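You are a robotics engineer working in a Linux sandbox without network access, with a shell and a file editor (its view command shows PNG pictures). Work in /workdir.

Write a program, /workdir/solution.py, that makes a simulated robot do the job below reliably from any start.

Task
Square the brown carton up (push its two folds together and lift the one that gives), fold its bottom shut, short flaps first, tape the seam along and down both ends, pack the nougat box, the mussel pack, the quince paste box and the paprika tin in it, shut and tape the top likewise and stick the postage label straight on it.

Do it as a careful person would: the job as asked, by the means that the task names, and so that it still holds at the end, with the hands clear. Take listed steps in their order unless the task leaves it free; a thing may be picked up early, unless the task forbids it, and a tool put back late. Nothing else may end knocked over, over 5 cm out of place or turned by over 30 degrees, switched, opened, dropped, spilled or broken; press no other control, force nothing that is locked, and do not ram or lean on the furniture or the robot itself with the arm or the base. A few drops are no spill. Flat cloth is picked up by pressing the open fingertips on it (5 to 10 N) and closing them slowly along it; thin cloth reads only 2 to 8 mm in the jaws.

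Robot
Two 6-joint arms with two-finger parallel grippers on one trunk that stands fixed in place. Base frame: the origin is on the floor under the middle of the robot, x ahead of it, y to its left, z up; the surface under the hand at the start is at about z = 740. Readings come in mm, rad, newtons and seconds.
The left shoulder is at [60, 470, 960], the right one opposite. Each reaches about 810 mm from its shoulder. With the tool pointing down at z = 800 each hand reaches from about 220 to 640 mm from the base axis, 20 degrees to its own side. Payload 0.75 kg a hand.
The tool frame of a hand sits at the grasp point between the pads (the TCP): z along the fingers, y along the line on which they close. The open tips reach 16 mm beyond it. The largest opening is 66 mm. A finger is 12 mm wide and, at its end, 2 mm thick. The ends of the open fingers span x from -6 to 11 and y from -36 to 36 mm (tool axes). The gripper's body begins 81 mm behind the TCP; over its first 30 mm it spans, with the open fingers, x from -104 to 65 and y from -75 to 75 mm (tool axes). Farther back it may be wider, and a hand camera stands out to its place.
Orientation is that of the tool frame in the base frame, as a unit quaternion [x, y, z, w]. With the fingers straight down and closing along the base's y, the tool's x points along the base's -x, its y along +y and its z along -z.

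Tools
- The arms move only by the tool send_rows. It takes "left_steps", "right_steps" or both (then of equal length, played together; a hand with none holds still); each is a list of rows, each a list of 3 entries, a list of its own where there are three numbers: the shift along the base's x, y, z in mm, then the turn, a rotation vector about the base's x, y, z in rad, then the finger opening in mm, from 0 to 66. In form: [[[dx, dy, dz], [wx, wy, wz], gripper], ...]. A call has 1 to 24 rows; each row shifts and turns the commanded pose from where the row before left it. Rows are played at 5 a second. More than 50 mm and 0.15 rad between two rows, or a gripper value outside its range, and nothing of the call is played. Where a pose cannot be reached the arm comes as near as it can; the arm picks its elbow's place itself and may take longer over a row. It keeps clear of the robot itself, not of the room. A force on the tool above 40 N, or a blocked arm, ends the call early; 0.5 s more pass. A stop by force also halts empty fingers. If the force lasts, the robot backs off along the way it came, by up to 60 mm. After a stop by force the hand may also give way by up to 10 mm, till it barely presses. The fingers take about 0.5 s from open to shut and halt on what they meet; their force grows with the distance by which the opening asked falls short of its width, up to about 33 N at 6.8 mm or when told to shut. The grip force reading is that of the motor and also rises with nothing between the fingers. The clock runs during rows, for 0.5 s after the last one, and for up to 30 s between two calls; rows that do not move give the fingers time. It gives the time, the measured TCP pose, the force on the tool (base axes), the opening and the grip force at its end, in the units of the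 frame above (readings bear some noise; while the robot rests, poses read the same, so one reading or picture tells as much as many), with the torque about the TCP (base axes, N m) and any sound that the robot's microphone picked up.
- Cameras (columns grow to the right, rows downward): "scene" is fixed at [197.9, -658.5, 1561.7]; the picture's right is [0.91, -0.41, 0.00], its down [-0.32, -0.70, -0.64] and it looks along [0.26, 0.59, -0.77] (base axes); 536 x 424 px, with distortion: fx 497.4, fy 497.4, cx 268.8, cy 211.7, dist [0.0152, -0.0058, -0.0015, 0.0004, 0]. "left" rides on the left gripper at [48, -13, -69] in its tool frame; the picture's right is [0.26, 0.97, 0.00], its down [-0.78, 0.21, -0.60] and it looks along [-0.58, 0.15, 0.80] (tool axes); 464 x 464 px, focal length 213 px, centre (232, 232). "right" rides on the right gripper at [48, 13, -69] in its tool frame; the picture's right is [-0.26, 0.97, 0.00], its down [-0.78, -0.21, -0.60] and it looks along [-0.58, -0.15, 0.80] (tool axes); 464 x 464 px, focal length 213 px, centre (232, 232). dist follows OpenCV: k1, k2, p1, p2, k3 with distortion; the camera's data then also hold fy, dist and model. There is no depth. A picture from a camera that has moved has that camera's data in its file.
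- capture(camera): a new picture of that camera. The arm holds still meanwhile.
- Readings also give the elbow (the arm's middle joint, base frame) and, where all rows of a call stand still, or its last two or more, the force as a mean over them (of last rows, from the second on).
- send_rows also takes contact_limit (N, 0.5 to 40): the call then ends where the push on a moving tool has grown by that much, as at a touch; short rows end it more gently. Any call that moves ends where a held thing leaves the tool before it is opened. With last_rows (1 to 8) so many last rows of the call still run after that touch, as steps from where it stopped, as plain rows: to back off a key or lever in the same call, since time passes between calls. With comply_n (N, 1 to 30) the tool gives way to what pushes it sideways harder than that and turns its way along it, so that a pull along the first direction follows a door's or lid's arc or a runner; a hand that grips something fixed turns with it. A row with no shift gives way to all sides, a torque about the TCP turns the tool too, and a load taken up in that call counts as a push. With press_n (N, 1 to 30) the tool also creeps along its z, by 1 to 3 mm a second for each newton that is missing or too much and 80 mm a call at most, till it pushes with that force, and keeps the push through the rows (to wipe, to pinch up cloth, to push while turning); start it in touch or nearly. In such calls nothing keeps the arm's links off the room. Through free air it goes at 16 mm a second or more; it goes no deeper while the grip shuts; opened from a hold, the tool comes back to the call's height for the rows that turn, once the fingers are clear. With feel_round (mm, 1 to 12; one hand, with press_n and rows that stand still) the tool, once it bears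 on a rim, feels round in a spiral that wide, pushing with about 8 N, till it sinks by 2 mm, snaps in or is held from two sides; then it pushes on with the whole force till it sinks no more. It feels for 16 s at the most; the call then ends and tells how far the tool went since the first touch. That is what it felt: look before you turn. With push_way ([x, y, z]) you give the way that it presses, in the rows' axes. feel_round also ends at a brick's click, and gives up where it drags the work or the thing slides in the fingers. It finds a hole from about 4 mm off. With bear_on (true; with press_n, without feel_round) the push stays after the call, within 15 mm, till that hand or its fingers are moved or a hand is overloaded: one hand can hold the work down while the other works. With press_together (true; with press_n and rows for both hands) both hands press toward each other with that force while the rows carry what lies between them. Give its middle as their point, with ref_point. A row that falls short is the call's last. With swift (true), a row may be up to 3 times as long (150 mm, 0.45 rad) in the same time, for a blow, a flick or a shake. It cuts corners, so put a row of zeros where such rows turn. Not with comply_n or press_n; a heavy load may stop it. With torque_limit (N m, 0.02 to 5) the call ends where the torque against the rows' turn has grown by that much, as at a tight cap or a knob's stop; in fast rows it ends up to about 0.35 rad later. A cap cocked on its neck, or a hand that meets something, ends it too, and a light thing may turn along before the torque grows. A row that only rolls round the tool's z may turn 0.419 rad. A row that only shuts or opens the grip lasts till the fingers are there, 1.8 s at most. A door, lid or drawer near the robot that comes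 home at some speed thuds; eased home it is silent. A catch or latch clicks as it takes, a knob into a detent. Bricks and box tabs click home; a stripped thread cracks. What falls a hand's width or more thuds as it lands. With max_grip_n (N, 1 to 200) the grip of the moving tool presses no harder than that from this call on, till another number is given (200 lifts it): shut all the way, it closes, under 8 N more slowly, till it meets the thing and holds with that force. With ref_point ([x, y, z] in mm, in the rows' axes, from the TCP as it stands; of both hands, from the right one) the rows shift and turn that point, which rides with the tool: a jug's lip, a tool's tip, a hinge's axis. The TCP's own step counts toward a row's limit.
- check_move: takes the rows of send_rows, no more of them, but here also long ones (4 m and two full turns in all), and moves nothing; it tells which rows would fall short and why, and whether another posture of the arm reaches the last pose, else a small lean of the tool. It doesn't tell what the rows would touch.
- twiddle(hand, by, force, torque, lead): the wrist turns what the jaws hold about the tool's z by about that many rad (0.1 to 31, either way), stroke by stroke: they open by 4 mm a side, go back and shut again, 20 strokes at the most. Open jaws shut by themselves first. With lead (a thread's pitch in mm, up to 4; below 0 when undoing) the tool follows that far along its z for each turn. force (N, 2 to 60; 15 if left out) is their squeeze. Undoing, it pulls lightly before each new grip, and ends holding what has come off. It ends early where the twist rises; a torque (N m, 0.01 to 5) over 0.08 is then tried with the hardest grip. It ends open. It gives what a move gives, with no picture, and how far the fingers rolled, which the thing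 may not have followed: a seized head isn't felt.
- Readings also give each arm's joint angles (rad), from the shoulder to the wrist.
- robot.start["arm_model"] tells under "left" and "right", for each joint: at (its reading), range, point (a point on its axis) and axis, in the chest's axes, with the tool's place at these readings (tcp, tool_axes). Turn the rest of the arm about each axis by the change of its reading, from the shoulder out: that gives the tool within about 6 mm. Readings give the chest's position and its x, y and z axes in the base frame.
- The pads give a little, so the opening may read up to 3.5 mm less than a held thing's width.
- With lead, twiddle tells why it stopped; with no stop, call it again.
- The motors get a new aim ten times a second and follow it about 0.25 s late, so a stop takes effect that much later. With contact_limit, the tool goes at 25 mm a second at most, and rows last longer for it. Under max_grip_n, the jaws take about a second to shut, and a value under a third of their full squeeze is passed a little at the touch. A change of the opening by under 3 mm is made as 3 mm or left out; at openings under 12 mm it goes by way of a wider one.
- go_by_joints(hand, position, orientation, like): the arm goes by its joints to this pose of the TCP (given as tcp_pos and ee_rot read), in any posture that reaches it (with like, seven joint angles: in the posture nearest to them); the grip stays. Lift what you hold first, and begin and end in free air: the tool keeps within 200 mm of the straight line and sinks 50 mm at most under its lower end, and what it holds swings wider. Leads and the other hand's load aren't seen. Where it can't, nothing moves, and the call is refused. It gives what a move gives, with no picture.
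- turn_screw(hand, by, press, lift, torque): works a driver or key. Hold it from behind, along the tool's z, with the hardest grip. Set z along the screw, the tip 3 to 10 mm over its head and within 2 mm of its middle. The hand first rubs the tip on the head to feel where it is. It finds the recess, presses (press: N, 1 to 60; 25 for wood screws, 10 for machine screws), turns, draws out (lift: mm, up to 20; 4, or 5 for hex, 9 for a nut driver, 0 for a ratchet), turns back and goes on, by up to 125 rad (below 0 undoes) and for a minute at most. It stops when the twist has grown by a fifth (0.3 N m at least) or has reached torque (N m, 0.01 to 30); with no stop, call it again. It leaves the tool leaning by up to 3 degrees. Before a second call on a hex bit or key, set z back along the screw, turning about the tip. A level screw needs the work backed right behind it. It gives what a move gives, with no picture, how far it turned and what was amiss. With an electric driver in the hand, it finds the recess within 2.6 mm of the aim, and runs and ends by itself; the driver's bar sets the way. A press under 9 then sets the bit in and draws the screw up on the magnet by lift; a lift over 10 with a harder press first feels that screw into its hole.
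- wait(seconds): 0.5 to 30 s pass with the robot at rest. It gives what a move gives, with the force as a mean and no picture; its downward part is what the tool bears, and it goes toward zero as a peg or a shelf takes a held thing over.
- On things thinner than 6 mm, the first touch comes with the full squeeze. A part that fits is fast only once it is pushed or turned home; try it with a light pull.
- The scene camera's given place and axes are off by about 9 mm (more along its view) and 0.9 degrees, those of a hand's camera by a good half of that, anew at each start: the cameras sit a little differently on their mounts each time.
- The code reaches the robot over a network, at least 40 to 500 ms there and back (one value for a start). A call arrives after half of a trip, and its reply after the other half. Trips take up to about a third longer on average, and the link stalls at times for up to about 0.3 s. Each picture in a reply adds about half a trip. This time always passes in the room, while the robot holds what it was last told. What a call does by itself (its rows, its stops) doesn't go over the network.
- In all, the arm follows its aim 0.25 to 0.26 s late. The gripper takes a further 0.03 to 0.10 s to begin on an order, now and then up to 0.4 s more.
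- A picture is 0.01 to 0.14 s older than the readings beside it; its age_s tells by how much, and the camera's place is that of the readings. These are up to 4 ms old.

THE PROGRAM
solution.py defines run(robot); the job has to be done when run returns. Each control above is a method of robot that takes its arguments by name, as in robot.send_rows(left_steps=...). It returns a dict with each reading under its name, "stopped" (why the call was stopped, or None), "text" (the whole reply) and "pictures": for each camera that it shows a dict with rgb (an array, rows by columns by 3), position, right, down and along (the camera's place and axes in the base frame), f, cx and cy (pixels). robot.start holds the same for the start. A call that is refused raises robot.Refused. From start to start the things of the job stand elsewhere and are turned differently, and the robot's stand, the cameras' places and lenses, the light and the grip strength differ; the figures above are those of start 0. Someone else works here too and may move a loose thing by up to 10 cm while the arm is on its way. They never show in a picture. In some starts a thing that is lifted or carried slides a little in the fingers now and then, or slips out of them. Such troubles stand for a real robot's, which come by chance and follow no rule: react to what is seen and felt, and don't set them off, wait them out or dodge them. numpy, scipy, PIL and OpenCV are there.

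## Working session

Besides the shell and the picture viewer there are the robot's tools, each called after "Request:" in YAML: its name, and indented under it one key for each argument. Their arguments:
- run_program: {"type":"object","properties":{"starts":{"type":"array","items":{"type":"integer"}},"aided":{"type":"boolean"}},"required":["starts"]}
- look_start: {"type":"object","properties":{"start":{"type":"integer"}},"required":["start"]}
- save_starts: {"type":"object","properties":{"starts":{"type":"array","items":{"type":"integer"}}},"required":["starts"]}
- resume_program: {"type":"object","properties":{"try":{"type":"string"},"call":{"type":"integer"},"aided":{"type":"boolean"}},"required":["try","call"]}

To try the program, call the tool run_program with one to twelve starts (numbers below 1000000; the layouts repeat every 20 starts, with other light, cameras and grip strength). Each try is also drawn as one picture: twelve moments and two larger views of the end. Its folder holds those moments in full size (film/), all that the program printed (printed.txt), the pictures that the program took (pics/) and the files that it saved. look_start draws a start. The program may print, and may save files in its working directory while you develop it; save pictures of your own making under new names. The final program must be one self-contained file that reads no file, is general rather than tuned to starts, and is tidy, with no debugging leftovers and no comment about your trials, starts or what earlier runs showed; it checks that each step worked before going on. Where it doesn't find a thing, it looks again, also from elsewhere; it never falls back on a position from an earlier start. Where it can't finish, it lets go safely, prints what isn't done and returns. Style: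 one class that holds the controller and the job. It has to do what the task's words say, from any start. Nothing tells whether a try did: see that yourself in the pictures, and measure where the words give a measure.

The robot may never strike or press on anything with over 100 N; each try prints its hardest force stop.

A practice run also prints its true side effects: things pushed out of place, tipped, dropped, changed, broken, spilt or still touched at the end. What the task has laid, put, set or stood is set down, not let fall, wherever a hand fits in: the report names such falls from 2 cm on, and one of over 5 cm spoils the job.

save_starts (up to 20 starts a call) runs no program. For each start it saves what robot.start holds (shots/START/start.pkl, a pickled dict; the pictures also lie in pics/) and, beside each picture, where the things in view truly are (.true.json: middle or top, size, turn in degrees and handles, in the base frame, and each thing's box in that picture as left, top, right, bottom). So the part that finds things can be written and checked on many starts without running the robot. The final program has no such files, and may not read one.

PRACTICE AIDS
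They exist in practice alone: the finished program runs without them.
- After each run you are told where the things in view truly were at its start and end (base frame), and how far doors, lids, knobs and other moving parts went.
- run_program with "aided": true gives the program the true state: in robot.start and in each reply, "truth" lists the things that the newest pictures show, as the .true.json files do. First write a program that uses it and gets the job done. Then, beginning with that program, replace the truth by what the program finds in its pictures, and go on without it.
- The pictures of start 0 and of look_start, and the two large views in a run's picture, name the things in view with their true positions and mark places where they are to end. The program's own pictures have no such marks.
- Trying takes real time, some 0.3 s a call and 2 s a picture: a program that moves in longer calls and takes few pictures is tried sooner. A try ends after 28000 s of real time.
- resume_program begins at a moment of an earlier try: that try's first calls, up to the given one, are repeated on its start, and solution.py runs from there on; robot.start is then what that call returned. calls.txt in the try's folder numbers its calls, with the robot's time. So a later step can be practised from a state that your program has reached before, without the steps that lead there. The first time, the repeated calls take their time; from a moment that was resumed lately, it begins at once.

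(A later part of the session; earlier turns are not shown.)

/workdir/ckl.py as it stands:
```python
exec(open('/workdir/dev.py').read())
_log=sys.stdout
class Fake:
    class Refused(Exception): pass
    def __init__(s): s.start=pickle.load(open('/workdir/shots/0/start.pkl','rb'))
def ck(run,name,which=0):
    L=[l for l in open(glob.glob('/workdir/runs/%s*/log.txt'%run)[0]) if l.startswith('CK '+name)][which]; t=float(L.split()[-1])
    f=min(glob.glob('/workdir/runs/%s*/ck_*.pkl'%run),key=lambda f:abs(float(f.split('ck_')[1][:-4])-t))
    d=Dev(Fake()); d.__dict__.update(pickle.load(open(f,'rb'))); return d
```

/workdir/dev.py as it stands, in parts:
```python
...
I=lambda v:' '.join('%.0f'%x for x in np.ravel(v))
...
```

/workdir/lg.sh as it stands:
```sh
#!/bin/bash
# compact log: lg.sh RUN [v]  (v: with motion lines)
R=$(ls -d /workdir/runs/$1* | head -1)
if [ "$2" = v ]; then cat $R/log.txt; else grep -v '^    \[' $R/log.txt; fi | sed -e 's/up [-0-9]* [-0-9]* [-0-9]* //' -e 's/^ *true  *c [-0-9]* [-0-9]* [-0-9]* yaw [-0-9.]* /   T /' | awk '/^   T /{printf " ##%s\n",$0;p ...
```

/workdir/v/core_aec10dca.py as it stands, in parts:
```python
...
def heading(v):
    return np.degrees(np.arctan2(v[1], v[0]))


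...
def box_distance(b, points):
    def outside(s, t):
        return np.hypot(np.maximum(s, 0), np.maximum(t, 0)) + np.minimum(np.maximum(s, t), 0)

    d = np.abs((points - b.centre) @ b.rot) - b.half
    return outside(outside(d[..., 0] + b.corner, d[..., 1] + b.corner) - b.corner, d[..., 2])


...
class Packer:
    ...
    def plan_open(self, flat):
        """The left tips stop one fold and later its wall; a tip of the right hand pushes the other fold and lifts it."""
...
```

```bash
cd /workdir; cat src/30_eyes.py
```

```text
    # ------------------------------------------------------------------ looking

    def view(self, camera, picture):
        """A picture with its camera's data, and with the parts that show the robot's arms marked."""
        focal, centre = vec(picture["f"], picture.get("fy", picture["f"])), vec(picture["cx"], picture["cy"])
        pos, rot = vec(*picture["position"]), np.column_stack([picture[axis] for axis in ("right", "down", "along")])
        view = Record(camera=camera, rgb=picture["rgb"], focal=focal, centre=centre, mount=(pos, rot))
        inside = np.ones(view.rgb.shape[:2], np.float32)
        if "dist" in picture:
            lens = np.array([[focal[0], 0, centre[0]], [0, focal[1], centre[1]], [0, 0, 1]]), vec(*picture["dist"])
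            view.rgb, inside = cv2.undistort(view.rgb, *lens), cv2.erode(cv2.undistort(inside, *lens), np.ones((7, 7)))
        if camera in SIDE:
            tool_pos, tool_rot = self.read_pose(camera)
            view.mount, view.joints = ((pos - tool_pos) @ tool_rot, tool_rot.T @ rot), self.reading(camera)
        view.pos, view.rot = true_camera(view, self.errors[camera])
        balls = []
        for hand in SIDE:
            centres, radii, _ = self.balls(hand, self.joints(hand), self.gap(hand))
            upper_arm = np.linspace(shoulder(hand), links(hand, self.joints(hand))[0], 8)
            balls += [np.column_stack([centres, 1.05 * radii + 3]), np.insert(upper_arm, 3, 55, axis=1)]
        balls = np.vstack(balls)
        view.clear = open_sight(view, balls[:, :3], balls[:, 3]) * (inside > 0.99)
        return self.develop(view) if self.white else view

    def develop(self, view):
        view.pos, view.rot = true_camera(view, self.errors[view.camera])
        white, gain = self.white[view.camera]
        view.tone = (tones(view.rgb) - white) * gain
        view.edges = edge_fields(view)
        return view

    def snapshot(self, camera):
        return self.view(camera, self.call("capture", camera=camera)["pictures"][camera])

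    def camera_poses(self, hand, eye, rot):
        """The tool poses that put a hand's camera at places."""
        rot = rot @ self.mount[hand][1].T
        return eye - rot @ self.mount[hand][0], rot

    def peek(self, hand, target, azimuth, elevation=55.0, distance=300.0):
        """Takes a picture of target from about that side of it and that far off."""
        aside, higher, roll = grid([-40, -20, 0, 20, 40], [-12, 0, 12, 24], np.arange(0, 360, 30))
        ways = tilted(np.maximum(90 - elevation - higher, 5), azimuth + aside + 180)
        rot = frame(ways, x=np.cross(ways, Z)) @ spin(Z, roll) @ spin(-X, 16)
        pos, rot = self.camera_poses(hand, target - distance * ways, rot)
        stroke = self.choose(hand, pos[:, None], rot[:, None], np.abs(aside) / 30 + np.abs(higher) / 15, 40, 15)
        self.begin(stroke, busy=self.pushing())
        return self.snapshot(hand)

    def look(self, target, attempt=0, hands=SIDE, distance=300.0):
        """Pictures of a place from the hands that are free and can get there, and from the scene camera."""
        views = []
        for hand in hands:
            if hand not in self.held and not self.push[hand].any():
                azimuth = 180 + SIDE[hand] * (55, 100, 20)[attempt % 3]
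                try:
                    views.append(self.peek(hand, target, azimuth, (55, 62, 70)[attempt % 3], distance))
                except RuntimeError:
                    continue
        return views + [self.snapshot("scene")]

    def survey(self):
        """Looks all over the table, and learns from the pictures how the joints and the cameras are off."""
        self.world["unknown table"] = box((600, 0, TABLE + 40), (2000, 2400, 170))
        self.world["unknown back"] = box((800, 0, TABLE + 110), (400, 2400, 330))
        for hand in SIDE:
            self.mount[hand] = self.view(hand, self.robot.start["pictures"][hand]).mount
            self.by_joints(hand, self.joints(hand))
        self.rest("right")
        views = []
        for hand in SIDE:
            for *eye, x, y, roll in SURVEY[hand]:
                rot = frame(vec(x, y, TABLE) - eye, y=-X) @ spin(Z, roll)
                self.travel(hand, inverse(hand, *self.camera_poses(hand, vec(*eye), rot)))
                views.append(self.snapshot(hand))
            self.rest(hand)
        views.append(self.snapshot("scene"))
        self.errors = calibrate(views, matches(views))
        self.offset = {hand: self.errors[hand][:6] for hand in SIDE}
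        self.white = {camera: colour_cast([v for v in views if v.camera == camera]) for camera in CAMERAS}
        del self.world["unknown table"], self.world["unknown back"]
        self.map_table([self.develop(view) for view in views])

    def map_table(self, views):
        """Finds everything on the table."""
        def find(shape, low, high, z, yaws, tries=4):
            return search(shape, views, low, high, self.table + z, np.arange(*yaws), tries)

        shapes = {name: solid(*GOODS[name]) for name in GOODS}
        fits = {name: find(shape, (180, -250), (720, 500), TRAY, (0, 180, 15)) for name, shape in shapes.items()}
        heights = [refine(shapes[name], fit.place, views, True, 1).place[2] - TRAY for name, fit in fits.items()]
        shapes["label"], shapes["gun"] = label_shape(), gun_shape()
        fits["label"] = find(shapes["label"], (180, -250), (720, 500), TRAY + FEEDER[2], (0, 360, 12))
        heights += [refine(shapes["label"], fits["label"].place, views, True, 1).place[2] - TRAY - FEEDER[2]] * 2
        fits["gun"] = find(shapes["gun"], (250, -850), (680, -250), TRAY + 29, (0, 360, 10))
        self.table = np.median(heights)
        self.world["table"] = box((600, 0, self.table - 50), (2000, 2400, 100))
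        for name, fit in fits.items():
            fit = refine(shapes[name], fit.place + (self.table - TABLE) * vec(0, 0, 1, 0), views, first=1)
            self.note(name, shapes[name], fit.place)
        middle = np.mean([self.things[name].place[:2] for name in (*GOODS, "label")], 0)
        for name, size, near in (("board of goods", (235, 330, TRAY), middle),
                                 ("board of gun", (330, 160, TRAY), self.things["gun"].place[:2])):
            place = find(tray_shape(size), near - 60, near + 60, 0, (0, 180, 6), 8).place
            self.world[name] = box(place[:3] + TRAY / 2 * Z, size, spin(Z, place[3]))
        basin = find(tray_shape((220, 300, 70), "yellow"), (600, -600), (950, 500), 0, (-30, 30, 6))
        if basin.edge > 0.25:
            for name, size in (("basin", (225, 305, 75)), ("basin cloth", (170, 200, 120))):
                self.world[name] = box(basin.place[:3] + size[2] / 2 * Z, size, spin(Z, basin.place[3]))
        leaflet = find(leaflet_shape(), (480, -600), (850, 300), 0, (-30, 30, 5))
        if leaflet.edge > 0.3:
            self.world["leaflet"] = leaflet_box(leaflet.place)
        self.table_edge = find(table_edge_shape(), (100, -200), (400, -199), 0, (0, 1)).place[0]
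        self.place_flat(find(flat_shape(), (250, -550), (680, 150), 0, (0, 360, 6)))

    def note(self, name, shape, place):
        """Records where a thing is."""
        self.things[name] = Record(shape=shape, place=place)
        pos, rot = place[:3], spin(Z, place[3])
        if name == "gun":
            self.world.update(gun_boxes(pos, rot))
        elif name == "label":
            self.world["label"] = box(pos, (*LABEL, 1), rot)
            if pos[2] < self.table + TRAY + FEEDER[2] + 8:
                self.world["feeder"] = box(pos + rot @ vec(26, 0, -FEEDER[2] / 2), FEEDER, rot)
        else:
            self.world[name] = box(pos + shape.boxes[0].centre, 2 * shape.boxes[0].half, rot)

    def grounded(self, name, place):
        """A thing's place, with the height of what it lies on there."""
        if name == "label":
            return place
        floors = [self.world["board of goods"], self.world["board of gun"]]
        raised = self.within(place) or any(box_distance(b, vec(*place[:2], b.centre[2])) < 0 for b in floors)
        return vec(*place[:2], self.table + TRAY * raised + 29 * (name == "gun"), place[3])

    def within(self, place):
        """Whether a place lies, seen from above, within the standing carton's walls."""
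        off = np.abs((place[:3] - self.carton.pos) @ self.carton.rot[:, ::2])
        return self.carton.rot[2, 1] > 0.9 and (off < (LENGTH / 2, WIDTH / 2)).all()

    def spot(self, name, views, fell_at=None):
        """Finds a thing again in some views, where it was or not far off; gives how far it has moved, or None."""
        def doubtful(fit, edge):
            return fit.edge < edge or (fit.colour < 0.1 and (fit.edge < 0.58 or norm(fit.place[:2] - thing.place[:2]) > 12))

        thing = self.things[name]
        fit = changed(refine(thing.shape, thing.place, views), shape=thing.shape)
        if doubtful(fit, 0.5):
            near, span = (thing.place[:2], 130) if fell_at is None else (fell_at[:2], 190)
            for shape in sides_up(*GOODS[name]) if name in GOODS and fell_at is not None else [thing.shape]:
                other = search(shape, views, near - span, near + span, thing.place[2], np.arange(0, 360, 12))
                other = changed(refine(shape, self.grounded(name, other.place), views), shape=shape)
                fit = max(fit, other, key=lambda fit: fit.score)
        if doubtful(fit, 0.38) or fit.score < 0.55:
            return None
        self.note(name, fit.shape, fit.place)
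        return norm(fit.place[:2] - thing.place[:2]) + abs(wrap(fit.place[3] - thing.place[3], 180))

    def find_again(self, name, fell_at=None):
        """Looks for a thing from one side after another until it is found."""
        views = []
        for attempt in range(4):
            near = self.things[name].place[:3] if fell_at is None else vec(*fell_at[:2], self.table)
            views += self.look(near, attempt, distance=300 + 30 * attempt)
            if self.spot(name, views, near if attempt else fell_at) is not None:
                return
        raise RuntimeError(f"the {name} is not to be found")

    def imagine(self, carton):
        self.world.update(carton_boxes(carton))
        for name, b in self.inside.items():
            self.world["carton with " + name] = box(carton.pos + carton.rot @ b.centre, 2 * b.half, carton.rot @ b.rot)

    def believe(self, carton):
        self.carton = carton
        self.imagine(carton)

    def place_flat(self, fit):
        self.believe(Record(pos=fit.place[:3] + BOARD * Z, rot=spin(Z, fit.place[3]), angle=0.0, flaps=np.zeros((2, 4))))

    def see_flat(self):
        """Finds the carton while it lies flat; tells whether it does."""
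        near, views = self.carton.pos[:2], []
        for attempt in range(2):
            views += self.look(vec(*near, self.table), attempt, distance=340)
            yaws = heading(self.carton.rot[:, 0]) + np.arange(-48, 49, 6)
            fit = search(flat_shape(), views, near - 130, near + 130, self.table, yaws)
            if fit.edge > 0.42 and fit.colour > 0.2:
                self.place_flat(fit)
                return True
        return False

    def see_carton(self, hands=SIDE, **freedom):
        """Finds the carton, which should be much as it is thought to be."""
        self.believe(set_on(self.carton, self.table))
        views = []
        for attempt, (reach, swing) in enumerate(((64 if len(self.taped) > 1 else 24, 12), (72, 28))):
            views += self.look(self.carton.pos + 30 * Z, attempt, hands, 320)
            carton = self.match_carton([self.carton], views, reach=reach, swing=swing, **freedom)
            if carton.score > (LIKELY if attempt else SURE):
                self.believe(carton)
                return carton
        raise RuntimeError("the carton is not as it should be")

    def check_carton(self, views):
        """Raises an error if the views show the carton elsewhere than it is thought to be.

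        Where a closer look has just put the carton back at the same place, that counts.
        """
        def differ(one, other):
            return norm(carton_points(one) - carton_points(other)).mean() > 9

        carton = self.match_carton([self.carton], views, reach=0, swing=0)
        if carton.score < LIKELY and (self.doubted is None or differ(self.doubted, self.carton)):
            other = self.match_carton([self.carton], views, reach=104, swing=20)
            carton = other if other.score > carton.score + 0.1 else carton
        if carton.score > SURE and differ(carton, self.carton):
            self.doubted = self.carton
            self.believe(carton)
            raise RuntimeError("the carton has moved")

    def see_anyhow(self, before, *midway):
        """Finds the carton when it may be as it should be after a step, as it was midway or before, or have fallen."""
        guesses = [self.carton, *midway] + [before] * (before is not self.carton)
        if any(guess.angle < 60 and abs(guess.rot[2, 1]) < 0.5 for guess in guesses) and self.see_flat():
            return
        guesses = [set_on(changed(guess, angle=max(guess.angle, 45.0)), self.table) for guess in guesses]
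        fallen = [set_on(way, self.table) for way in tipped(guesses[-1])]
        freedom = dict(loose={BOTTOM, TOP} - self.taped, shear=20 * (before.flaps[BOTTOM].max() < 60))
        self.world["carton somewhere"] = box(before.pos, (300, 300, 2 * (self.table + 250 - before.pos[2])))
        views = []
        try:
            for attempt, (reach, swing) in enumerate(((48, 12), (96, 28), (136, 44))):
                views += self.look(before.pos * [1, 1, 0] + (self.table + 100) * Z, attempt, distance=360)
                best = self.match_carton(guesses, views, reach=reach, swing=swing, **freedom)
                if attempt and best.score < SURE:
                    other = self.match_carton(fallen, views, reach=reach, swing=swing)
                    best = other if other.score > best.score + 0.04 else best
                if best.score > (SURE, SURE, LIKELY)[attempt]:
                    self.believe(best)
                    return
        finally:
            del self.world["carton somewhere"]
        raise RuntimeError("the carton is not to be found")

    def match_carton(self, guesses, views, **freedom):
        """The best fit near any of the guesses; of several, one counts more or less as the bottom's tape shows on it."""
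        fits = [fit_carton(guess, views, **freedom) for guess in guesses]
        if len(fits) > 1 and BOTTOM in self.sealed:
            fits = [changed(fit, score=fit.score + 0.08 * np.sum(np.array(tape_shares(fit, BOTTOM, views)) - 0.5)) for fit in fits]
        return max(fits, key=lambda fit: fit.score)
```

```bash
cd /workdir; W=200 ./lg.sh 114_start171 v | head -120; ls runs/114_start171* | head -30
```

```text
== looking over the table t 0
   flat e 0.61 c 0.80 c 496 -212 743 yaw -99.3 th 0 fl 0 0 0 0 | 0 0 0 0 | true c 489 -212 746 yaw -99.3 up 0 0 100 th 2 fl 0 0 0 0 | 0 0 0 0
frame: yaw -0.3 shift at centre 7 -0 -1 res ['0 -0 -0', '-0 -0 -0', '0 1 -0', '0 0 -0', '-0 0 -0', '0 -1 -0', '-0 0 3'] edge 308 []
offsets [array([ 0.59,  0.08, -0.05, -1.54, -2.85,  1.23]), array([-1.93,  0.02, -0.32,  4.6 , -0.4 , -0.48])] c 496 -212 743 yaw -99.3 th 0 fl 0 0 0 0 | 0 0 0 0
== squaring the carton up t 118
  place 396 -210 -89 strain 14.8 now 496 -212 81 strain inf (13 s)
CK drag 396 -210 call 56 t 149
   [63] fit 0.37 c 497 -213 743 yaw -99.3 th 0 fl 0 0 0 0 | 0 0 0 0 (lrs, 0 s) ##   T th 2 fl 0 0 0 0 | 0 0 0 0  err 1 -1 -3 0.3
    [64] drag:1709 l 397 -104 770 e -2 3 -2 F -10 18 6 gap 0.0 | r 587 -313 770 e -1 -1 -1 F 4 2 3 gap 0.0 
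    [67] drag:1711 l 398 -109 770 e 0 -2 6 F -11 18 14 gap 0.0 | r 590 -310 769 e 2 2 6 F 2 -0 10 gap 0.0 
    [68] drag:1712 l 280 -118 757 e -3 5 -7 F 7 -19 -6 gap 0.0 | r 507 -291 767 e 2 -0 4 F 14 3 0 gap 0.0 
    [69] drag:1714 l 280 -119 760 e -3 4 -4 F 1 -3 -5 gap 0.0 | r 507 -291 767 e 2 0 4 F 13 5 -2 gap 0.0 
    [70] drag:1715 l 280 -123 825 e -2 -1 1 F -0 2 -6 gap 0.0 | r 503 -290 823 e -2 1 -0 F -2 -1 -6 gap 0.0 
   flat e 0.58 c 0.56 c 420 -192 743 yaw -100.6 th 0 fl 0 0 0 0 | 0 0 0 0 | true c 420 -193 745 yaw -100.7 up 0 0 100 th 2 fl -0 0 0 0 | 0 0 0 -0
CK drag 396 -210 call 76 t 176
   [84] fit 0.37 c 422 -193 743 yaw -100.4 th 0 fl 0 0 0 0 | 0 0 0 0 (lrs, 0 s) ##   T th 2 fl -0 0 0 0 | 0 -0 0 -0  err 2 -0 -3 0.3
    [85] drag:1709 l 341 -9 771 e 2 1 -1 F 1 -2 4 gap 0.0 | r 493 -373 773 e -2 2 2 F 3 2 4 gap 0.0 
    [89] drag:1711 l 342 -10 769 e 2 -0 5 F -5 5 14 gap 0.0 | r 496 -375 767 e 1 -0 4 F -7 -2 19 gap 0.0 
    [90] drag:1712 l 291 -43 769 e 11 3 5 F 0 16 11 gap 0.0 | r 509 -374 767 e 3 -0 4 F -8 -3 15 gap 0.0 
    [91] drag:1714 l 289 -45 769 e 9 2 5 F 1 10 8 gap 0.0 | r 510 -373 768 e 4 -0 4 F -8 -4 10 gap 0.0 
    [92] drag:1715 l 281 -44 823 e 1 3 -1 F 0 4 -6 gap 0.0 | r 504 -374 821 e -2 -1 -2 F -3 -1 -7 gap 0.0 
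   flat e 0.62 c 0.65 c 399 -209 743 yaw -88.6 th 0 fl 0 0 0 0 | 0 0 0 0 | true c 399 -209 746 yaw -88.9 up -0 -1 100 th 2 fl -1 0 0 1 | 0 0 0 -0
CK open_up  call 98 t 201
   [106] fit 0.38 c 398 -210 743 yaw -89.0 th 0 fl 0 0 0 0 | 0 0 0 0 (lrs, 0 s) ##   T th 2 fl -1 0 0 1 | 0 0 0 -0  err -1 -1 -3 -0.2
    [107] open_up:1826 l 350 -12 765 e -1 -1 1 F -5 8 5 gap 0.0 | r 403 -374 775 e -0 -2 2 F 1 -2 13 
    [108] sink:1028 l 351 -12 763 e -0 -1 2 F -3 9 6 gap 0.0 | r 404 -374 775 e 0 -2 5 F -4 -4 20 
    [109] sink:1028 l 350 -12 761 e -1 -1 2 F -3 8 6 gap 0.0 | r 404 -375 775 e 0 -3 7 F -7 -4 26 
    [110] sink:1028 l 350 -12 758 e -1 -0 2 F -4 9 6 gap 0.0 
    [111] sink:1028 l 350 -12 757 e -1 -1 4 F -7 11 10 gap 0.0 
    [112] sink:1028 l 351 -13 758 e -0 -2 7 F -8 14 13 gap 0.0 
    [113] buckle:1803 l 350 -11 758 e -1 0 0 F 4 -8 -4 gap 0.0 | r 401 -373 783 e -3 -1 -0 F 0 -0 -7 
    [114] buckle:1804 l 350 -11 758 e -1 1 0 F 4 -7 -4 gap 0.0 | r 403 -347 783 e -0 -0 -0 F -6 -2 5 
    [115] buckle:1810 l 346 -13 758 e -5 -2 0 F 2 -4 -3 gap 0.0 | r 403 -342 783 e -0 5 0 F -5 -2 4 
    [116] buckle:1813 l 340 -18 759 e -11 -7 1 F 3 -5 -4 gap 0.0 | r 399 -334 812 e -3 9 2 F -2 -2 -8 
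    [117] buckle:1813 l 333 -26 761 e -18 -15 3 F -0 2 -4 gap 0.0 | r 399 -326 816 e -4 18 6 F -3 -1 -6 
    [118] buckle:1813 l 344 -16 760 e -7 -5 2 F 1 -4 -3 gap 0.0 | r 401 -321 865 e -1 3 2 F -1 1 -8 
    [119] open_up:1833 l 347 -11 758 e -4 1 0 F 3 -11 -3 gap 0.0 | r 400 -290 901 e -1 -1 1 F -0 -0 -7 
    [120] open_up:1836 l 353 -14 781 e 2 0 0 F 3 -9 -7 gap 0.0 | r 399 -259 918 e -2 -1 -0 F -1 0 -7 
    [121] open_up:1837 l 352 6 813 e 1 1 -0 F 5 -11 -6 gap 0.0 | r 398 -184 921 e -0 -0 -3 F -9 -6 0 
    [123] open_up:1839 l 351 -45 807 e -2 0 -0 F -4 12 4 gap 0.0 | r 402 -306 897 e 0 -1 -2 F 2 1 4 
    [124] open_up:1841 l 353 -16 877 e 2 -1 -0 F 5 -11 -4 gap 0.0 | r 401 -349 971 e -2 -1 -3 F -2 2 -6 
   [129] fit 0.34 c 399 -210 759 yaw -89.0 th 12 fl 0 0 0 0 | 0 0 0 0 (lrs, 1 s) ##   T th 2 fl -1 0 0 1 | 0 0 0 -0  err -0 -1 13 -0.2
  FAILED open_up  : the carton fell flat again @ open_up:1844
   flat e 0.59 c 0.68 c 399 -210 743 yaw -88.6 th 0 fl 0 0 0 0 | 0 0 0 0 | true c 399 -209 746 yaw -88.8 up 0 -0 100 th 2 fl -1 0 0 1 | 0 0 0 -0
  place 396 -209 -89 strain 14.5 now 399 -210 -89 strain 15.3 (12 s)
CK open_up  call 135 t 267
   [142] fit 0.38 c 398 -210 743 yaw -89.4 th 0 fl 0 0 0 0 | 0 0 0 0 (lrs, 0 s) ##   T th 2 fl -1 0 0 1 | 0 0 0 -0  err -2 -1 -3 -0.5
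    [143] open_up:1826 l 354 -10 764 e 3 2 0 F -2 3 5 gap 0.0 | r 401 -372 775 e -2 1 2 F -2 -1 16 
    [144] sink:1028 l 354 -10 761 e 3 2 0 F -4 5 5 gap 0.0 | r 401 -372 775 e -2 1 5 F -5 -4 21 
    [145] sink:1028 l 353 -10 758 e 2 2 -1 F -5 8 7 gap 0.0 | r 401 -372 775 e -2 1 7 F -10 -4 27 
    [146] sink:1028 l 353 -10 758 e 3 1 2 F -8 12 10 gap 0.0 
    [147] sink:1028 l 354 -12 758 e 4 0 4 F -9 14 14 gap 0.0 
    [148] buckle:1803 l 353 -10 758 e 3 2 0 F 5 -12 -4 gap 0.0 | r 401 -372 783 e -2 1 0 F 1 0 -7 
    [149] buckle:1804 l 353 -10 758 e 2 2 0 F 4 -8 -4 gap 0.0 | r 402 -347 783 e 0 0 -0 F -8 -3 4 
    [150] buckle:1810 l 350 -11 758 e -1 1 0 F 2 -4 -3 gap 0.0 | r 402 -343 783 e -0 5 0 F -4 -2 3 
    [151] buckle:1813 l 346 -16 759 e -5 -4 2 F 2 -3 -3 gap 0.0 | r 401 -334 811 e -1 10 1 F -2 -1 -9 
    [152] buckle:1813 l 337 -25 761 e -14 -13 4 F -1 2 -4 gap 0.0 | r 400 -327 815 e -2 17 5 F 6 1 -6 
    [153] buckle:1813 l 349 -13 759 e -2 -1 1 F 3 -8 -4 gap 0.0 | r 401 -322 863 e -1 3 -0 F -1 1 -7 
    [154] open_up:1833 l 350 -9 758 e -0 3 0 F 0 -2 -0 gap 0.0 | r 400 -290 899 e -1 0 -1 F -1 -0 -7 
    [155] open_up:1836 l 352 -13 779 e 1 3 -1 F 4 -10 -7 gap 0.0 | r 399 -259 918 e -1 -0 -0 F -0 -1 -6 
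    [156] open_up:1837 l 353 5 812 e 2 1 -1 F 4 -10 -8 gap 0.0 | r 398 -186 922 e -1 -2 -2 F -9 -6 1 
    [158] open_up:1839 l 352 -44 806 e -0 2 -1 F -4 13 4 gap 0.0 | r 401 -307 898 e -0 -1 -1 F 1 0 3 
    [159] open_up:1841 l 351 -14 875 e -0 1 -2 F 6 -11 -5 gap 0.0 | r 403 -349 975 e 1 0 0 F -1 0 -7 
   [164] fit 0.34 c 399 -210 759 yaw -88.9 th 12 fl 0 0 0 0 | 0 0 0 0 (lrs, 1 s) ##   T th 2 fl -1 0 0 1 | 0 0 0 -0  err -0 -1 13 -0.1
  FAILED open_up  : the carton fell flat again @ open_up:1844
   flat e 0.58 c 0.67 c 399 -210 743 yaw -88.7 th 0 fl 0 0 0 0 | 0 0 0 0 | true c 399 -209 746 yaw -88.8 up 0 -0 100 th 2 fl -1 0 0 1 | 0 0 0 -0
  place 397 -210 -89 strain 14.6 now 399 -210 -89 strain 15.3 (14 s)
CK open_up  call 170 t 335
   [176] fit 0.38 c 398 -210 743 yaw -89.1 th 0 fl 0 0 0 0 | 0 0 0 0 (lrs, 0 s) ##   T th 2 fl -1 0 0 1 | 0 0 0 -0  err -1 -1 -3 -0.2
    [177] open_up:1826 l 352 -12 766 e 1 -0 3 F -4 8 6 gap 0.0 | r 403 -374 775 e 0 -1 2 F 1 -1 12 
    [178] sink:1028 l 353 -13 763 e 2 -1 2 F -5 9 6 gap 0.0 | r 403 -374 775 e 1 -2 5 F -1 -3 21 
    [179] sink:1028 l 352 -13 760 e 2 -1 2 F -5 9 7 gap 0.0 | r 403 -374 775 e 1 -2 7 F -2 -4 24 
    [180] sink:1028 l 352 -13 758 e 2 -1 2 F -5 9 5 gap 0.0 
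    [181] sink:1028 l 354 -14 757 e 3 -2 4 F -3 6 6 gap 0.0 
    [182] sink:1028 l 354 -15 757 e 3 -3 7 F -5 10 9 gap 0.0 
    [183] buckle:1803 l 351 -11 758 e 1 1 0 F 6 -12 -6 gap 0.0 | r 402 -374 783 e -1 -1 -0 F 3 1 -7 
    [184] buckle:1804 l 351 -10 758 e 0 2 0 F 6 -10 -4 gap 0.0 | r 402 -348 782 e -0 -0 -1 F -8 -3 4 
    [185] buckle:1809 l 351 -10 758 e 0 2 0 F 5 -10 -4 gap 0.0 | r 403 -347 783 e 1 0 -1 F -2 0 -9 
    [186] buckle:1810 l 348 -11 758 e -2 1 0 F -1 4 -2 gap 0.0 | r 403 -343 786 e 1 5 2 F 3 1 -6 
    [187] buckle:1813 l 345 -17 760 e -6 -5 3 F 0 0 -3 gap 0.0 | r 400 -335 813 e -1 9 1 F -2 -1 -8 
    [188] buckle:1813 l 338 -30 766 e -13 -18 9 F 0 0 -5 gap 0.0 | r 398 -327 815 e -4 17 4 F -2 -0 -5 
  FAILED open_up  : the left tips went over the fold @ buckle:1815 < <genexpr>:1831 < open_up:1831
    [189] withdraw:1574 r 403 -341 815 e 1 3 3 F 2 0 -3 
    [190] withdraw:1574 l 354 -15 764 e 3 -4 6 F 5 -9 -6 gap 0.0 
    [191] withdraw:1588 l 316 12 816 e -1 -1 2 F 5 -9 -8 gap 0.0 
   flat e 0.61 c 0.64 c 399 -210 743 yaw -88.8 th 0 fl 0 0 0 0 | 0 0 0 0 | true c 399 -209 746 yaw -88.8 up 0 -0 100 th 2 fl -1 0 0 1 | 0 0 0 -0
  place 397 -209 -88 strain 14.7 now 399 -210 -89 strain 15.5 (16 s)
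CK open_up  call 197 t 384
   [205] fit 0.39 c 398 -210 743 yaw -89.1 th 0 fl 0 0 0 0 | 0 0 0 0 (lrs, 0 s) ##   T th 2 fl -1 0 0 1 | 0 0 0 -0  err -1 -1 -3 -0.2
    [206] open_up:1826 l 353 -13 766 e 2 -1 3 F -3 7 5 gap 0.0 | r 403 -372 775 e 0 1 2 F -1 -2 18 
    [207] sink:1028 l 354 -14 767 e 3 -2 6 F -1 2 5 gap 0.0 | r 403 -372 775 e 1 1 4 F -0 -3 24 
    [208] sink:1028 l 353 -13 762 e 2 -1 4 F -2 5 5 gap 0.0 | r 403 -372 775 e 1 1 7 F -3 -3 29 
    [209] sink:1028 l 353 -12 759 e 2 -1 3 F -4 8 6 gap 0.0 
    [210] sink:1028 l 353 -13 758 e 2 -1 4 F -4 7 7 gap 0.0 
    [211] sink:1028 l 353 -13 758 e 2 -1 7 F -7 11 11 gap 0.0 
    [212] buckle:1803 l 352 -11 758 e 1 1 0 F 6 -11 -5 gap 0.0 | r 400 -372 782 e -2 1 -1 F 0 0 -7 
    [213] buckle:1804 l 351 -10 758 e 0 2 0 F 4 -10 -5 gap 0.0 | r 401 -348 782 e -1 -0 -1 F -8 -4 5 
    [214] buckle:1809 l 351 -9 758 e 0 3 0 F 4 -10 -5 gap 0.0 | r 402 -347 783 e 0 1 -1 F 1 0 -6 
    [215] buckle:1810 l 351 -9 758 e -0 3 0 F 2 -1 -3 gap 0.0 | r 401 -344 785 e -1 4 1 F -1 -0 -8 
    [216] buckle:1813 l 343 -16 760 e -8 -4 2 F -2 4 -3 gap 0.0 | r 400 -334 812 e -1 10 1 F -1 -1 -8 
    [217] buckle:1813 l 337 -29 765 e -14 -17 8 F 0 -2 -4 gap 0.0 | r 399 -326 816 e -2 18 4 F 3 0 -6 
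  FAILED open_up  : the left tips went over the fold @ buckle:1815 < <genexpr>:1831 < open_up:1831
    [218] withdraw:1574 r 403 -340 815 e 2 4 3 F 2 0 -2 
    [219] withdraw:1574 l 352 -13 762 e 1 -1 4 F 4 -10 -9 gap 0.0 
    [220] withdraw:1588 l 320 13 812 e 2 0 -2 F 5 -10 -6 gap 0.0 
   flat e 0.61 c 0.63 c 399 -210 743 yaw -88.8 th 0 fl 0 0 0 0 | 0 0 0 0 | true c 399 -209 746 yaw -88.8 up 0 -0 100 th 2 fl -1 0 0 1 | 0 0 0 -0
  place 398 -209 -88 strain 14.8 now 399 -210 -89 strain 15.5 (14 s)
CK open_up  call 226 t 434
   [233] fit 0.39 c 397 -210 743 yaw -89.2 th 0 fl 0 0 0 0 | 0 0 0 0 (lrs, 0 s) ##   T th 2 fl -1 0 0 1 | 0 0 0 -0  err -2 -1 -3 -0.3
    [234] open_up:1826 l 350 -10 763 e -1 2 -0 F -5 10 5 gap 0.0 | r 402 -376 775 e -0 -3 2 F -1 -2 12 
    [235] sink:1028 l 351 -10 760 e -0 1 -0 F -5 9 6 gap 0.0 | r 402 -376 775 e 0 -3 4 F -2 -3 18 
    [236] sink:1028 l 351 -11 758 e 0 1 0 F -4 7 5 gap 0.0 | r 403 -376 775 e 1 -4 7 F -8 -3 25 
    [237] sink:1028 l 351 -11 757 e 0 1 2 F -7 12 8 gap 0.0 
    [238] sink:1028 l 352 -12 758 e 1 -0 4 F -8 13 13 gap 0.0 
    [239] buckle:1803 l 350 -10 758 e -1 2 0 F 7 -12 -3 gap 0.0 | r 402 -376 783 e -0 -3 0 F 1 0 -7 
    [240] buckle:1804 l 350 -10 758 e -1 2 0 F 5 -9 -4 gap 0.0 | r 402 -348 783 e -0 -1 0 F -7 -2 2 
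    [241] buckle:1810 l 349 -11 758 e -3 1 0 F 1 -2 -3 gap 0.0 | r 401 -344 783 e -0 4 0 F -7 -2 0 
    [242] buckle:1813 l 343 -15 759 e -8 -3 1 F -2 4 -1 gap 0.0 | r 398 -336 813 e -3 9 2 F -2 -1 -9 
    [243] buckle:1813 l 337 -25 763 e -14 -14 5 F -2 3 -2 gap 0.0 | r 399 -328 816 e -3 17 5 F -2 -2 -6 
  FAILED open_up  : the left tips went over the fold @ buckle:1815 < <genexpr>:1831 < open_up:1831
calls.txt
ck_148.90.pkl
ck_176.40.pkl
ck_200.60.pkl
ck_267.10.pkl
ck_334.80.pkl
ck_384.30.pkl
ck_433.80.pkl
ck_480.40.pkl
film
film.png
fit_0063.pkl
fit_0084.pkl
fit_0106.pkl
fit_0129.pkl
fit_0142.pkl
fit_0164.pkl
fit_0176.pkl
fit_0205.pkl
fit_0233.pkl
log.txt
pics
printed.txt
solution.py
```

```bash
cd /workdir; export OMP_NUM_THREADS=1 OPENBLAS_NUM_THREADS=1; ls runs/114_start171*/pics | sed -n 30,50p; cat > t23.py <<'E'
exec(open('/workdir/ckl.py').read())
d=ck('114_start171','open_up',0)
for n,b in d.world.items():
    if n.startswith(('board','gun')): print(n,I(b.centre),I(2*b.half),'%.0f'%heading(b.rot[:,0]))
st=d.plan_open(d.carton)
r=st[1]
for j in range(4):
    tips=[r.pos[j]+r.rot[j]@(TIP+s*33*Y) for s in(-1,1)]
    print(j,I(r.pos[j]),[I(t) for t in tips],[ '%.0f'%box_distance(d.world['board of gun'],vec(*t[:2],744)) for t in tips])
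E
python3 t23.py
```

```text
043_right.png
045_right.json
045_right.png
048_right.json
048_right.png
052_right.json
052_right.png
056_right.json
056_right.png
058_right.json
058_right.png
061_right.json
061_right.png
063_right.json
063_right.png
067_right.json
067_right.png
071_scene.json
071_scene.png
079_left.json
079_left.png
gun roll 532 -465 776 108 108 58 -5
gun handle 408 -482 773 134 24 34 -5
gun head 606 -510 776 84 66 58 -5
board of goods 529 111 743 235 330 8 90
board of gun 496 -484 743 330 160 8 -5
0 404 -372 810 ['404 -399 784', '403 -336 805'] ['-2', '60']
1 404 -372 765 ['404 -399 739', '403 -336 760'] ['-2', '60']
2 403 -347 765 ['404 -374 739', '402 -311 760'] ['23', '85']
3 403 -343 792 ['403 -370 767', '402 -307 787'] ['26', '89']
```

```bash
cd /workdir; export OMP_NUM_THREADS=1 OPENBLAS_NUM_THREADS=1; cat ed.py dry.py dryall.sh ckl.py; grep -n "on_board\|grounded\|TRAY" src/*.py
```

```text
def sub(f,a,b,n=1):
    f=f if '.' in f else __import__('glob').glob('/workdir/src/%s*'%f)[0]
    s=open(f).read(); assert a in s,(f,a); assert n==0 or s.count(a)==1,('ambiguous',f,a); open(f,'w').write(s.replace(a,b))
def between_(f,a,b,new):
    f=f if '.' in f else __import__('glob').glob('/workdir/src/%s*'%f)[0]
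    s=open(f).read(); i=s.index(a); j=s.index(b,i+1) if b else len(s); open(f,'w').write(s[:i]+new+s[j:])
exec(open('/workdir/dev.py').read())
class Fake:
    class Refused(Exception): pass
    def __init__(s,n): s.start=pickle.load(open('/workdir/shots/%d/start.pkl'%n,'rb'))
class Dry(Dev):
    rows=0
    def call(s,name,**kw):
        s.n+=1; r=dict(s.now); r['stopped']=None
        k=max([len(v) for n,v in kw.items() if n.endswith('_steps')]+[0]); r['t']+=k/5+.8+kw.get('seconds',0)+3*(name=='go_by_joints')
        for h in SIDE:
            p,R=forward(h,s.aim[h]); r[h+'_tcp_pos']=p.tolist(); r[h+'_ee_rot']=Rotation.from_matrix(R).as_quat().tolist(); r[h+'_joint angles']=np.insert(s.aim[h],2,0).tolist()
            r[h+'_finger_gap']=max(s.grip[h],s.width.get(h,0))
        s.now=r; s.heard+='rip snap'; return r
    width={}
    def grasp(s,name,stroke,width,*a):
        s.width={stroke.hand:width}; Packer.grasp(s,name,stroke,width,*a)
    def unload(s,h): s.width={}; return Packer.unload(s,h)
    def snapshot(s,c): s.call('capture'); return None
    def ck(s,name=''): say('CK',name,'t %.0f'%s.now['t'],'cpu %.0f'%(time.process_time()-s.t0))
    def match_carton(s,guesses,views,**f): return changed(guesses[0],score=1)
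    def spot(s,n,views,*a): s.note(n,s.things[n].shape,s.things[n].place); return 0
    def check_carton(s,views): pass
    def pinch_flap(s): s.set_grip("right",0)
    def buckle(s,*a): Packer.buckle(s,*a); return True
    def see_flat(s): s.look(vec(*s.carton.pos[:2],s.table),0,distance=340); return True
    def see_anyhow(s,*a): s.look(s.carton.pos,0,distance=360)
    def tape_cover(s):
        top, ahead, left = lid(s.carton)
        for way in (1,-1): s.peek("right", top + way * HALF_LONG * ahead, heading(way * ahead - 0.7 * left), 40, 200)
        return [1]
    def survey(s):
        s.__dict__.update(pickle.load(open('/workdir/v/map%d.pkl'%s.layout,'rb'))); s.homes={}; s.passed=set(); s.parked=set()
        for h in SIDE: s.restart(h); s.rest(h)
    def free_hands(s):
        pickle.dump({k:v for k,v in s.__dict__.items() if k not in('robot','troubles')},open('/workdir/v/dry%d.pkl'%s.layout,'wb')); return Packer.free_hands(s)
    def attempt(s,step,*a):
        s.ck(step.__name__+' '+' '.join(str(x) if not isinstance(x,Record) else I(x.pos[:2]) for x in a)); step(*a)
def load(n):
    global _log; _log=sys.stdout
    d=Dry(Fake(n)); d.__dict__.update(pickle.load(open('/workdir/v/dry%d.pkl'%n,'rb'))); d.t0=time.process_time(); return d
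if __name__=='__main__' and len(sys.argv)>1:
    _log=sys.stdout
    for n in map(int,sys.argv[1:]):
        say('######## layout',n); d=Dry(Fake(n)); d.layout=n; d.t0=time.process_time()
        try: d.work()
        except Exception: say(traceback.format_exc())
        say('end t %.0f calls %d cpu %.0f'%(d.now['t'],d.n,time.process_time()-d.t0))
#!/bin/bash
export OMP_NUM_THREADS=1 OPENBLAS_NUM_THREADS=1
cd /workdir; echo ${@:-$(seq 0 19)} | tr ' ' '\n' | xargs -P2 -I{} sh -c 'timeout 400 python3 dry.py {} > v/dry{}.txt 2>&1'
for n in ${@:-$(seq 0 19)}; do echo "$n: $(grep -h 'GAVE UP\|Error\|^end' v/dry$n.txt | cut -c1-150 | tr '\n' ' ') | $(grep -h '  place' v/dry$n.txt | awk '{printf "%s,%s,%s:%s  ",$2,$3,$4,$6}')"; done
exec(open('/workdir/dev.py').read())
_log=sys.stdout
class Fake:
    class Refused(Exception): pass
    def __init__(s): s.start=pickle.load(open('/workdir/shots/0/start.pkl','rb'))
def ck(run,name,which=0):
    L=[l for l in open(glob.glob('/workdir/runs/%s*/log.txt'%run)[0]) if l.startswith('CK '+name)][which]; t=float(L.split()[-1])
    f=min(glob.glob('/workdir/runs/%s*/ck_*.pkl'%run),key=lambda f:abs(float(f.split('ck_')[1][:-4])-t))
    d=Dev(Fake()); d.__dict__.update(pickle.load(open(f,'rb'))); return d
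src/00_head.py:56:LABEL, FEEDER, TRAY = (114, 76), (118, 120, 75), 8.0
src/30_eyes.py:90:        fits = {name: find(shape, (180, -250), (720, 500), TRAY, (0, 180, 15)) for name, shape in shapes.items()}
src/30_eyes.py:91:        heights = [refine(shapes[name], fit.place, views, True, 1).place[2] - TRAY for name, fit in fits.items()]
src/30_eyes.py:93:        fits["label"] = find(shapes["label"], (180, -250), (720, 500), TRAY + FEEDER[2], (0, 360, 12))
src/30_eyes.py:94:        heights += [refine(shapes["label"], fits["label"].place, views, True, 1).place[2] - TRAY - FEEDER[2]] * 2
src/30_eyes.py:95:        fits["gun"] = find(shapes["gun"], (250, -850), (680, -250), TRAY + 29, (0, 360, 10))
src/30_eyes.py:102:        for name, size, near in (("board of goods", (235, 330, TRAY), middle),
src/30_eyes.py:103:                                 ("board of gun", (330, 160, TRAY), self.things["gun"].place[:2])):
src/30_eyes.py:105:            self.world[name] = box(place[:3] + TRAY / 2 * Z, size, spin(Z, place[3]))
src/30_eyes.py:124:            if pos[2] < self.table + TRAY + FEEDER[2] + 8:
src/30_eyes.py:129:    def grounded(self, name, place):
src/30_eyes.py:135:        return vec(*place[:2], self.table + TRAY * raised + 29 * (name == "gun"), place[3])
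src/30_eyes.py:153:                other = changed(refine(shape, self.grounded(name, other.place), views), shape=shape)
src/70_pack.py:83:        rim = np.abs(self.on_board(points))
src/70_pack.py:86:    def on_board(self, points):
src/70_pack.py:96:        within = self.on_board(placed(edges, places))
src/70_pack.py:97:        places[:, 2] += TRAY * (within.min(-1) > 0)
src/70_pack.py:115:        points = points[self.on_board(points) > 20]
```

```bash
cd /workdir; cat src/15_carton.py
```

```text
def tilted(tilt, azimuth):
    """The direction that leans from straight down by tilt toward azimuth (degrees)."""
    t, a = np.radians(np.broadcast_arrays(tilt, azimuth))
    return np.stack([np.sin(t) * np.cos(a), np.sin(t) * np.sin(a), -np.cos(t)], -1)


def grid(*axes):
    return [values.ravel() for values in np.meshgrid(*axes, indexing="ij")]


def changed(record, **changes):
    return Record(**{**vars(record), **changes})


def picked(record, which):
    """Some of the entries of a record of arrays."""
    return Record(**{key: values[which] for key, values in vars(record).items()})


def wall(carton, index):
    """A wall's inner middle, its direction round the carton, its outward normal and its length.

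    The carton's x runs along the front wall and its y from the bottom to the top; its angle is
    that of the fold between the front and the left wall, near 0 when flat and 90 when square.
    """
    u, axis, n = carton.rot.T
    e = u * np.cos(np.radians(carton.angle)) + n * np.sin(np.radians(carton.angle))
    along, middle, length = [(u, -e * WIDTH, LENGTH), (e, u * LENGTH, WIDTH),
                             (-u, e * WIDTH, LENGTH), (-e, -u * LENGTH, WIDTH)][index]
    return Record(middle=carton.pos + middle / 2, along=along, out=np.cross(axis, along), length=length)


def flap(carton, end, index, angle=None):
    """The root of a flap's inner face, the way from there to its edge and its outward normal, folded in by angle."""
    w, up = wall(carton, index), carton.rot[:, 1] * (2 * end - 1)
    angle = np.radians(carton.flaps[end, index] if angle is None else angle)
    way, out = up * np.cos(angle) - w.out * np.sin(angle), w.out * np.cos(angle) + up * np.sin(angle)
    return Record(hinge=w.middle + HINGE[index] * up + BOARD / 2 * (w.out - out), along=w.along, length=w.length - 4,
                  way=way, out=out)


def carton_boxes(carton):
    boxes = {}
    for index in range(4):
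        w = wall(carton, index)
        boxes[f"carton wall {index}"] = box(w.middle + w.out * BOARD / 2, (w.length, 2 * HINGE[index], BOARD),
                                            frame(w.out, x=w.along))
        for end in (BOTTOM, TOP):
            f = flap(carton, end, index)
            boxes[f"carton flap {end}{index}"] = box(f.hinge + f.way * FLAP / 2 + f.out * BOARD / 2,
                                                     (f.length, FLAP, BOARD), frame(f.out, x=f.along))
    return boxes


def carton_points(carton):
    """Points along the rims of a carton's panels."""
    rim = np.array([(x, y, 0) for x in np.linspace(-1, 1, 7) for y in (-1, 1)] + [(-1, 0, 0), (1, 0, 0)])
    return np.vstack([b.centre + rim * b.half @ b.rot.T for b in carton_boxes(carton).values()])


def turned(carton, rot, centre=None):
    """The carton turned about its middle, or about another point."""
    centre = carton.pos if centre is None else centre
    return changed(carton, pos=centre + rot @ (carton.pos - centre), rot=rot @ carton.rot)


def set_on(carton, height):
    """The carton with its lowest point at a height."""
    lowest = min(b.centre[2] - np.abs(b.rot[2]) @ b.half for b in carton_boxes(carton).values())
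    return changed(carton, pos=carton.pos + (height - lowest) * Z)


def tipped(carton):
    """The ways in which a carton may lie once it has tipped over one of its lower edges."""
    ways = []
    for way in (sign * axis for axis in carton.rot.T if abs(axis[2]) < 0.5 for sign in (1, -1)):
        reach = ((carton_points(carton) - carton.pos) @ way).max()
        edge = carton.pos * [1, 1, 0] + reach * way + carton_points(carton)[:, 2].min() * Z
        ways.append(turned(carton, spin(np.cross(Z, way), 90), edge))
    return ways


def put_at(carton, x, y, yaw):
    """The carton moved over the table, with its long walls along yaw or the reverse, whichever is nearer."""
    rot = spin(Z, wrap(yaw - heading(carton.rot[:, 0]), 180)) @ carton.rot
    return changed(carton, pos=vec(x, y, carton.pos[2]), rot=rot)


def pushed_on(carton, far, veer=0):
    return changed(carton, pos=carton.pos + far * spin(Z, veer) @ carton.rot[:, 1])


def on_the_way(start, end, part):
    return changed(turned(start, turn(part * rotvec(end.rot @ start.rot.T))), pos=start.pos + part * (end.pos - start.pos))


def folded(carton, end, angles):
    """The carton with some flaps of one end at other angles."""
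    flaps = carton.flaps.copy()
    flaps[end, list(angles)] = list(angles.values())
    return changed(carton, flaps=flaps)


def upper_end(carton):
    return TOP if carton.rot[2, 1] > 0 else BOTTOM


def lid(carton):
    """The middle of a standing carton's upper face, the seam's way ahead, and the way to its left."""
    ahead = carton.rot[:, 0] * np.sign(carton.rot[0, 0])
    return carton.pos + Z * (HINGE[FRONT] + BOARD / 2), ahead, np.cross(Z, ahead)


def top_spots(carton):
    """Places on the upper face of a flat or a shut carton that bear a fingertip."""
    up = np.argmax(np.abs(carton.rot[2]))
    half = vec(165, 108, BOARD) if carton.angle < 20 else vec(HALF_LONG, HINGE[FRONT] + BOARD / 2, HALF_WIDE)
    half[np.arange(3) != up] -= 20 * (carton.angle >= 20)
    parts = np.insert(np.column_stack(grid(*[np.linspace(-1, 1, 5)] * 2)), up, np.sign(carton.rot[2, up]), axis=1)
    return carton.pos + parts * half @ carton.rot.T


def long_sides(carton):
    """The long wall on each hand's side."""
    left = FRONT if wall(carton, FRONT).out @ lid(carton)[2] > 0 else BACK
    return {"left": left, "right": 2 - left}


def tool_options(tilts, azimuths, rolls=(0, 180)):
    """Tool rotations that lean toward azimuths, with the tilt, azimuth and roll of each."""
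    tilt, azimuth, roll = grid(tilts, azimuths, rolls)
    return frame(tilted(tilt, azimuth), x=-Z) @ spin(Z, roll), tilt, azimuth, roll


def touching(point, normal, rot, gap=0.0):
    """The TCP where the fingertips touch a face at point."""
    corners = np.array([(x, y * (gap / 2 + 2), 0) for x in (-6, 7) for y in (-1, 1)])
    return point - rot @ TIP + normal * np.max(-(normal @ rot) @ corners.T, -1)[..., None]


def room_from(boxes, balls, pos, rot):
    """How far balls of the tool stay from some boxes."""
    centres = pos[..., None, :] + balls[:, :3] @ np.swapaxes(rot, -1, -2)
    return np.min([(box_distance(b, centres) - balls[:, 3]).min(-1) for b in boxes], 0)


def crowding(hand, pos, rot, carton):
    """The cost of tool poses at which the hand, but for its fingers, comes near a carton."""
    room = room_from(carton_boxes(carton).values(), hand_balls(hand, 0)[1], pos, rot)
    return np.where(room > 2, np.maximum(12 - room, 0) / 4, np.inf)


def leaning_on(hand, rot, normal, gap):
    """The cost of tool rotations at which the hand comes near the plane of a wall that its fingertips touch."""
    body = hand_balls(hand, gap)[1]
    ahead = (touching(np.zeros(3), normal, rot, gap) @ normal)[..., None] + (normal @ rot) @ body[:, :3].T
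    room = (ahead - body[:, 3]).min(-1)
    return np.where(room > 14, np.maximum(30 - room, 0) / 4, np.inf)


def on_flap(f, side, rot, reach=52.0):
    """The TCP where shut fingers meet a flap's outer (side 1) or inner face, with their tips or their flank."""
    normal, fingers = side * f.out, rot[..., 2]
    slope = np.minimum(np.arctan2(-fingers @ normal, -fingers @ f.way) - np.radians(22), 0)[..., None]
    edge = f.hinge + f.out * BOARD * (side > 0) + FLAP * f.way
    return touching(edge - (FLAP - reach) * (f.way * np.cos(slope) + normal * np.sin(slope)), normal, rot)


def astride(f, skew, roll):
    """Tool rotations with the fingers on both sides of a flap, skewed in its plane."""
    skew = np.radians(skew)[:, None]
    return frame(f.along * np.sin(skew) - f.way * np.cos(skew), y=f.out) @ spin(Z, roll)


def box_grips(size, pitches, offsets, rolls=(0,), skews=(0,)):
    """Tool poses, in the axes of a box that stands on its origin, that take it by its long sides; and their cost.

    Fingers that come rolled or skewed turn the box as they shut: held is the pose that is likely afterward.
    """
    pitch, offset, roll, skew, flip = grid(pitches, offsets, rolls, skews, [0, 180])
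    slope = np.radians(np.abs(roll))
    height = np.minimum(size[2] - max(13, size[2] / 3) + 6 * np.abs(np.sin(np.radians(pitch))),
                        size[2] - 7 - (size[1] / 2 + 8) * np.tan(slope))
    tips = np.outer(offset, X) + np.outer(height, Z)
    rot, held = (spin(Z, flip + part * skew) @ spin(X, part * roll) @ spin(Y, pitch) @ frame(-Z, x=-X) for part in (1, 0.4))
    cost = np.abs(pitch) / 15 + np.abs(offset) / 12 + np.abs(roll) / 5 + np.abs(skew) / 6
    return picked(Record(pos=tips - rot @ TIP, rot=rot, held_pos=tips - held @ TIP, held_rot=held, cost=cost),
                  height > OPEN / 2 * np.sin(slope))


def gun_hold():
    """How the tool is turned in the gun's own axes while it holds the handle."""
    return frame(tilted(45, 0), x=X)


def gun_load():
    return np.vstack([fill(b, 20) for b in gun_boxes(-GUN_GRIP @ gun_hold(), gun_hold().T).values()])


def gun_pose(carton, along, above, lean):
    """The tool pose that has the gun's roller at a place over the seam, with the gun leaning back by lean."""
    top, ahead, left = lid(carton)
    rot = spin(-left, float(lean)) @ np.column_stack([-Z, ahead, -left])
    return top + along * ahead + above * Z + rot @ (GUN_GRIP - ROLLER), rot @ gun_hold()
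```

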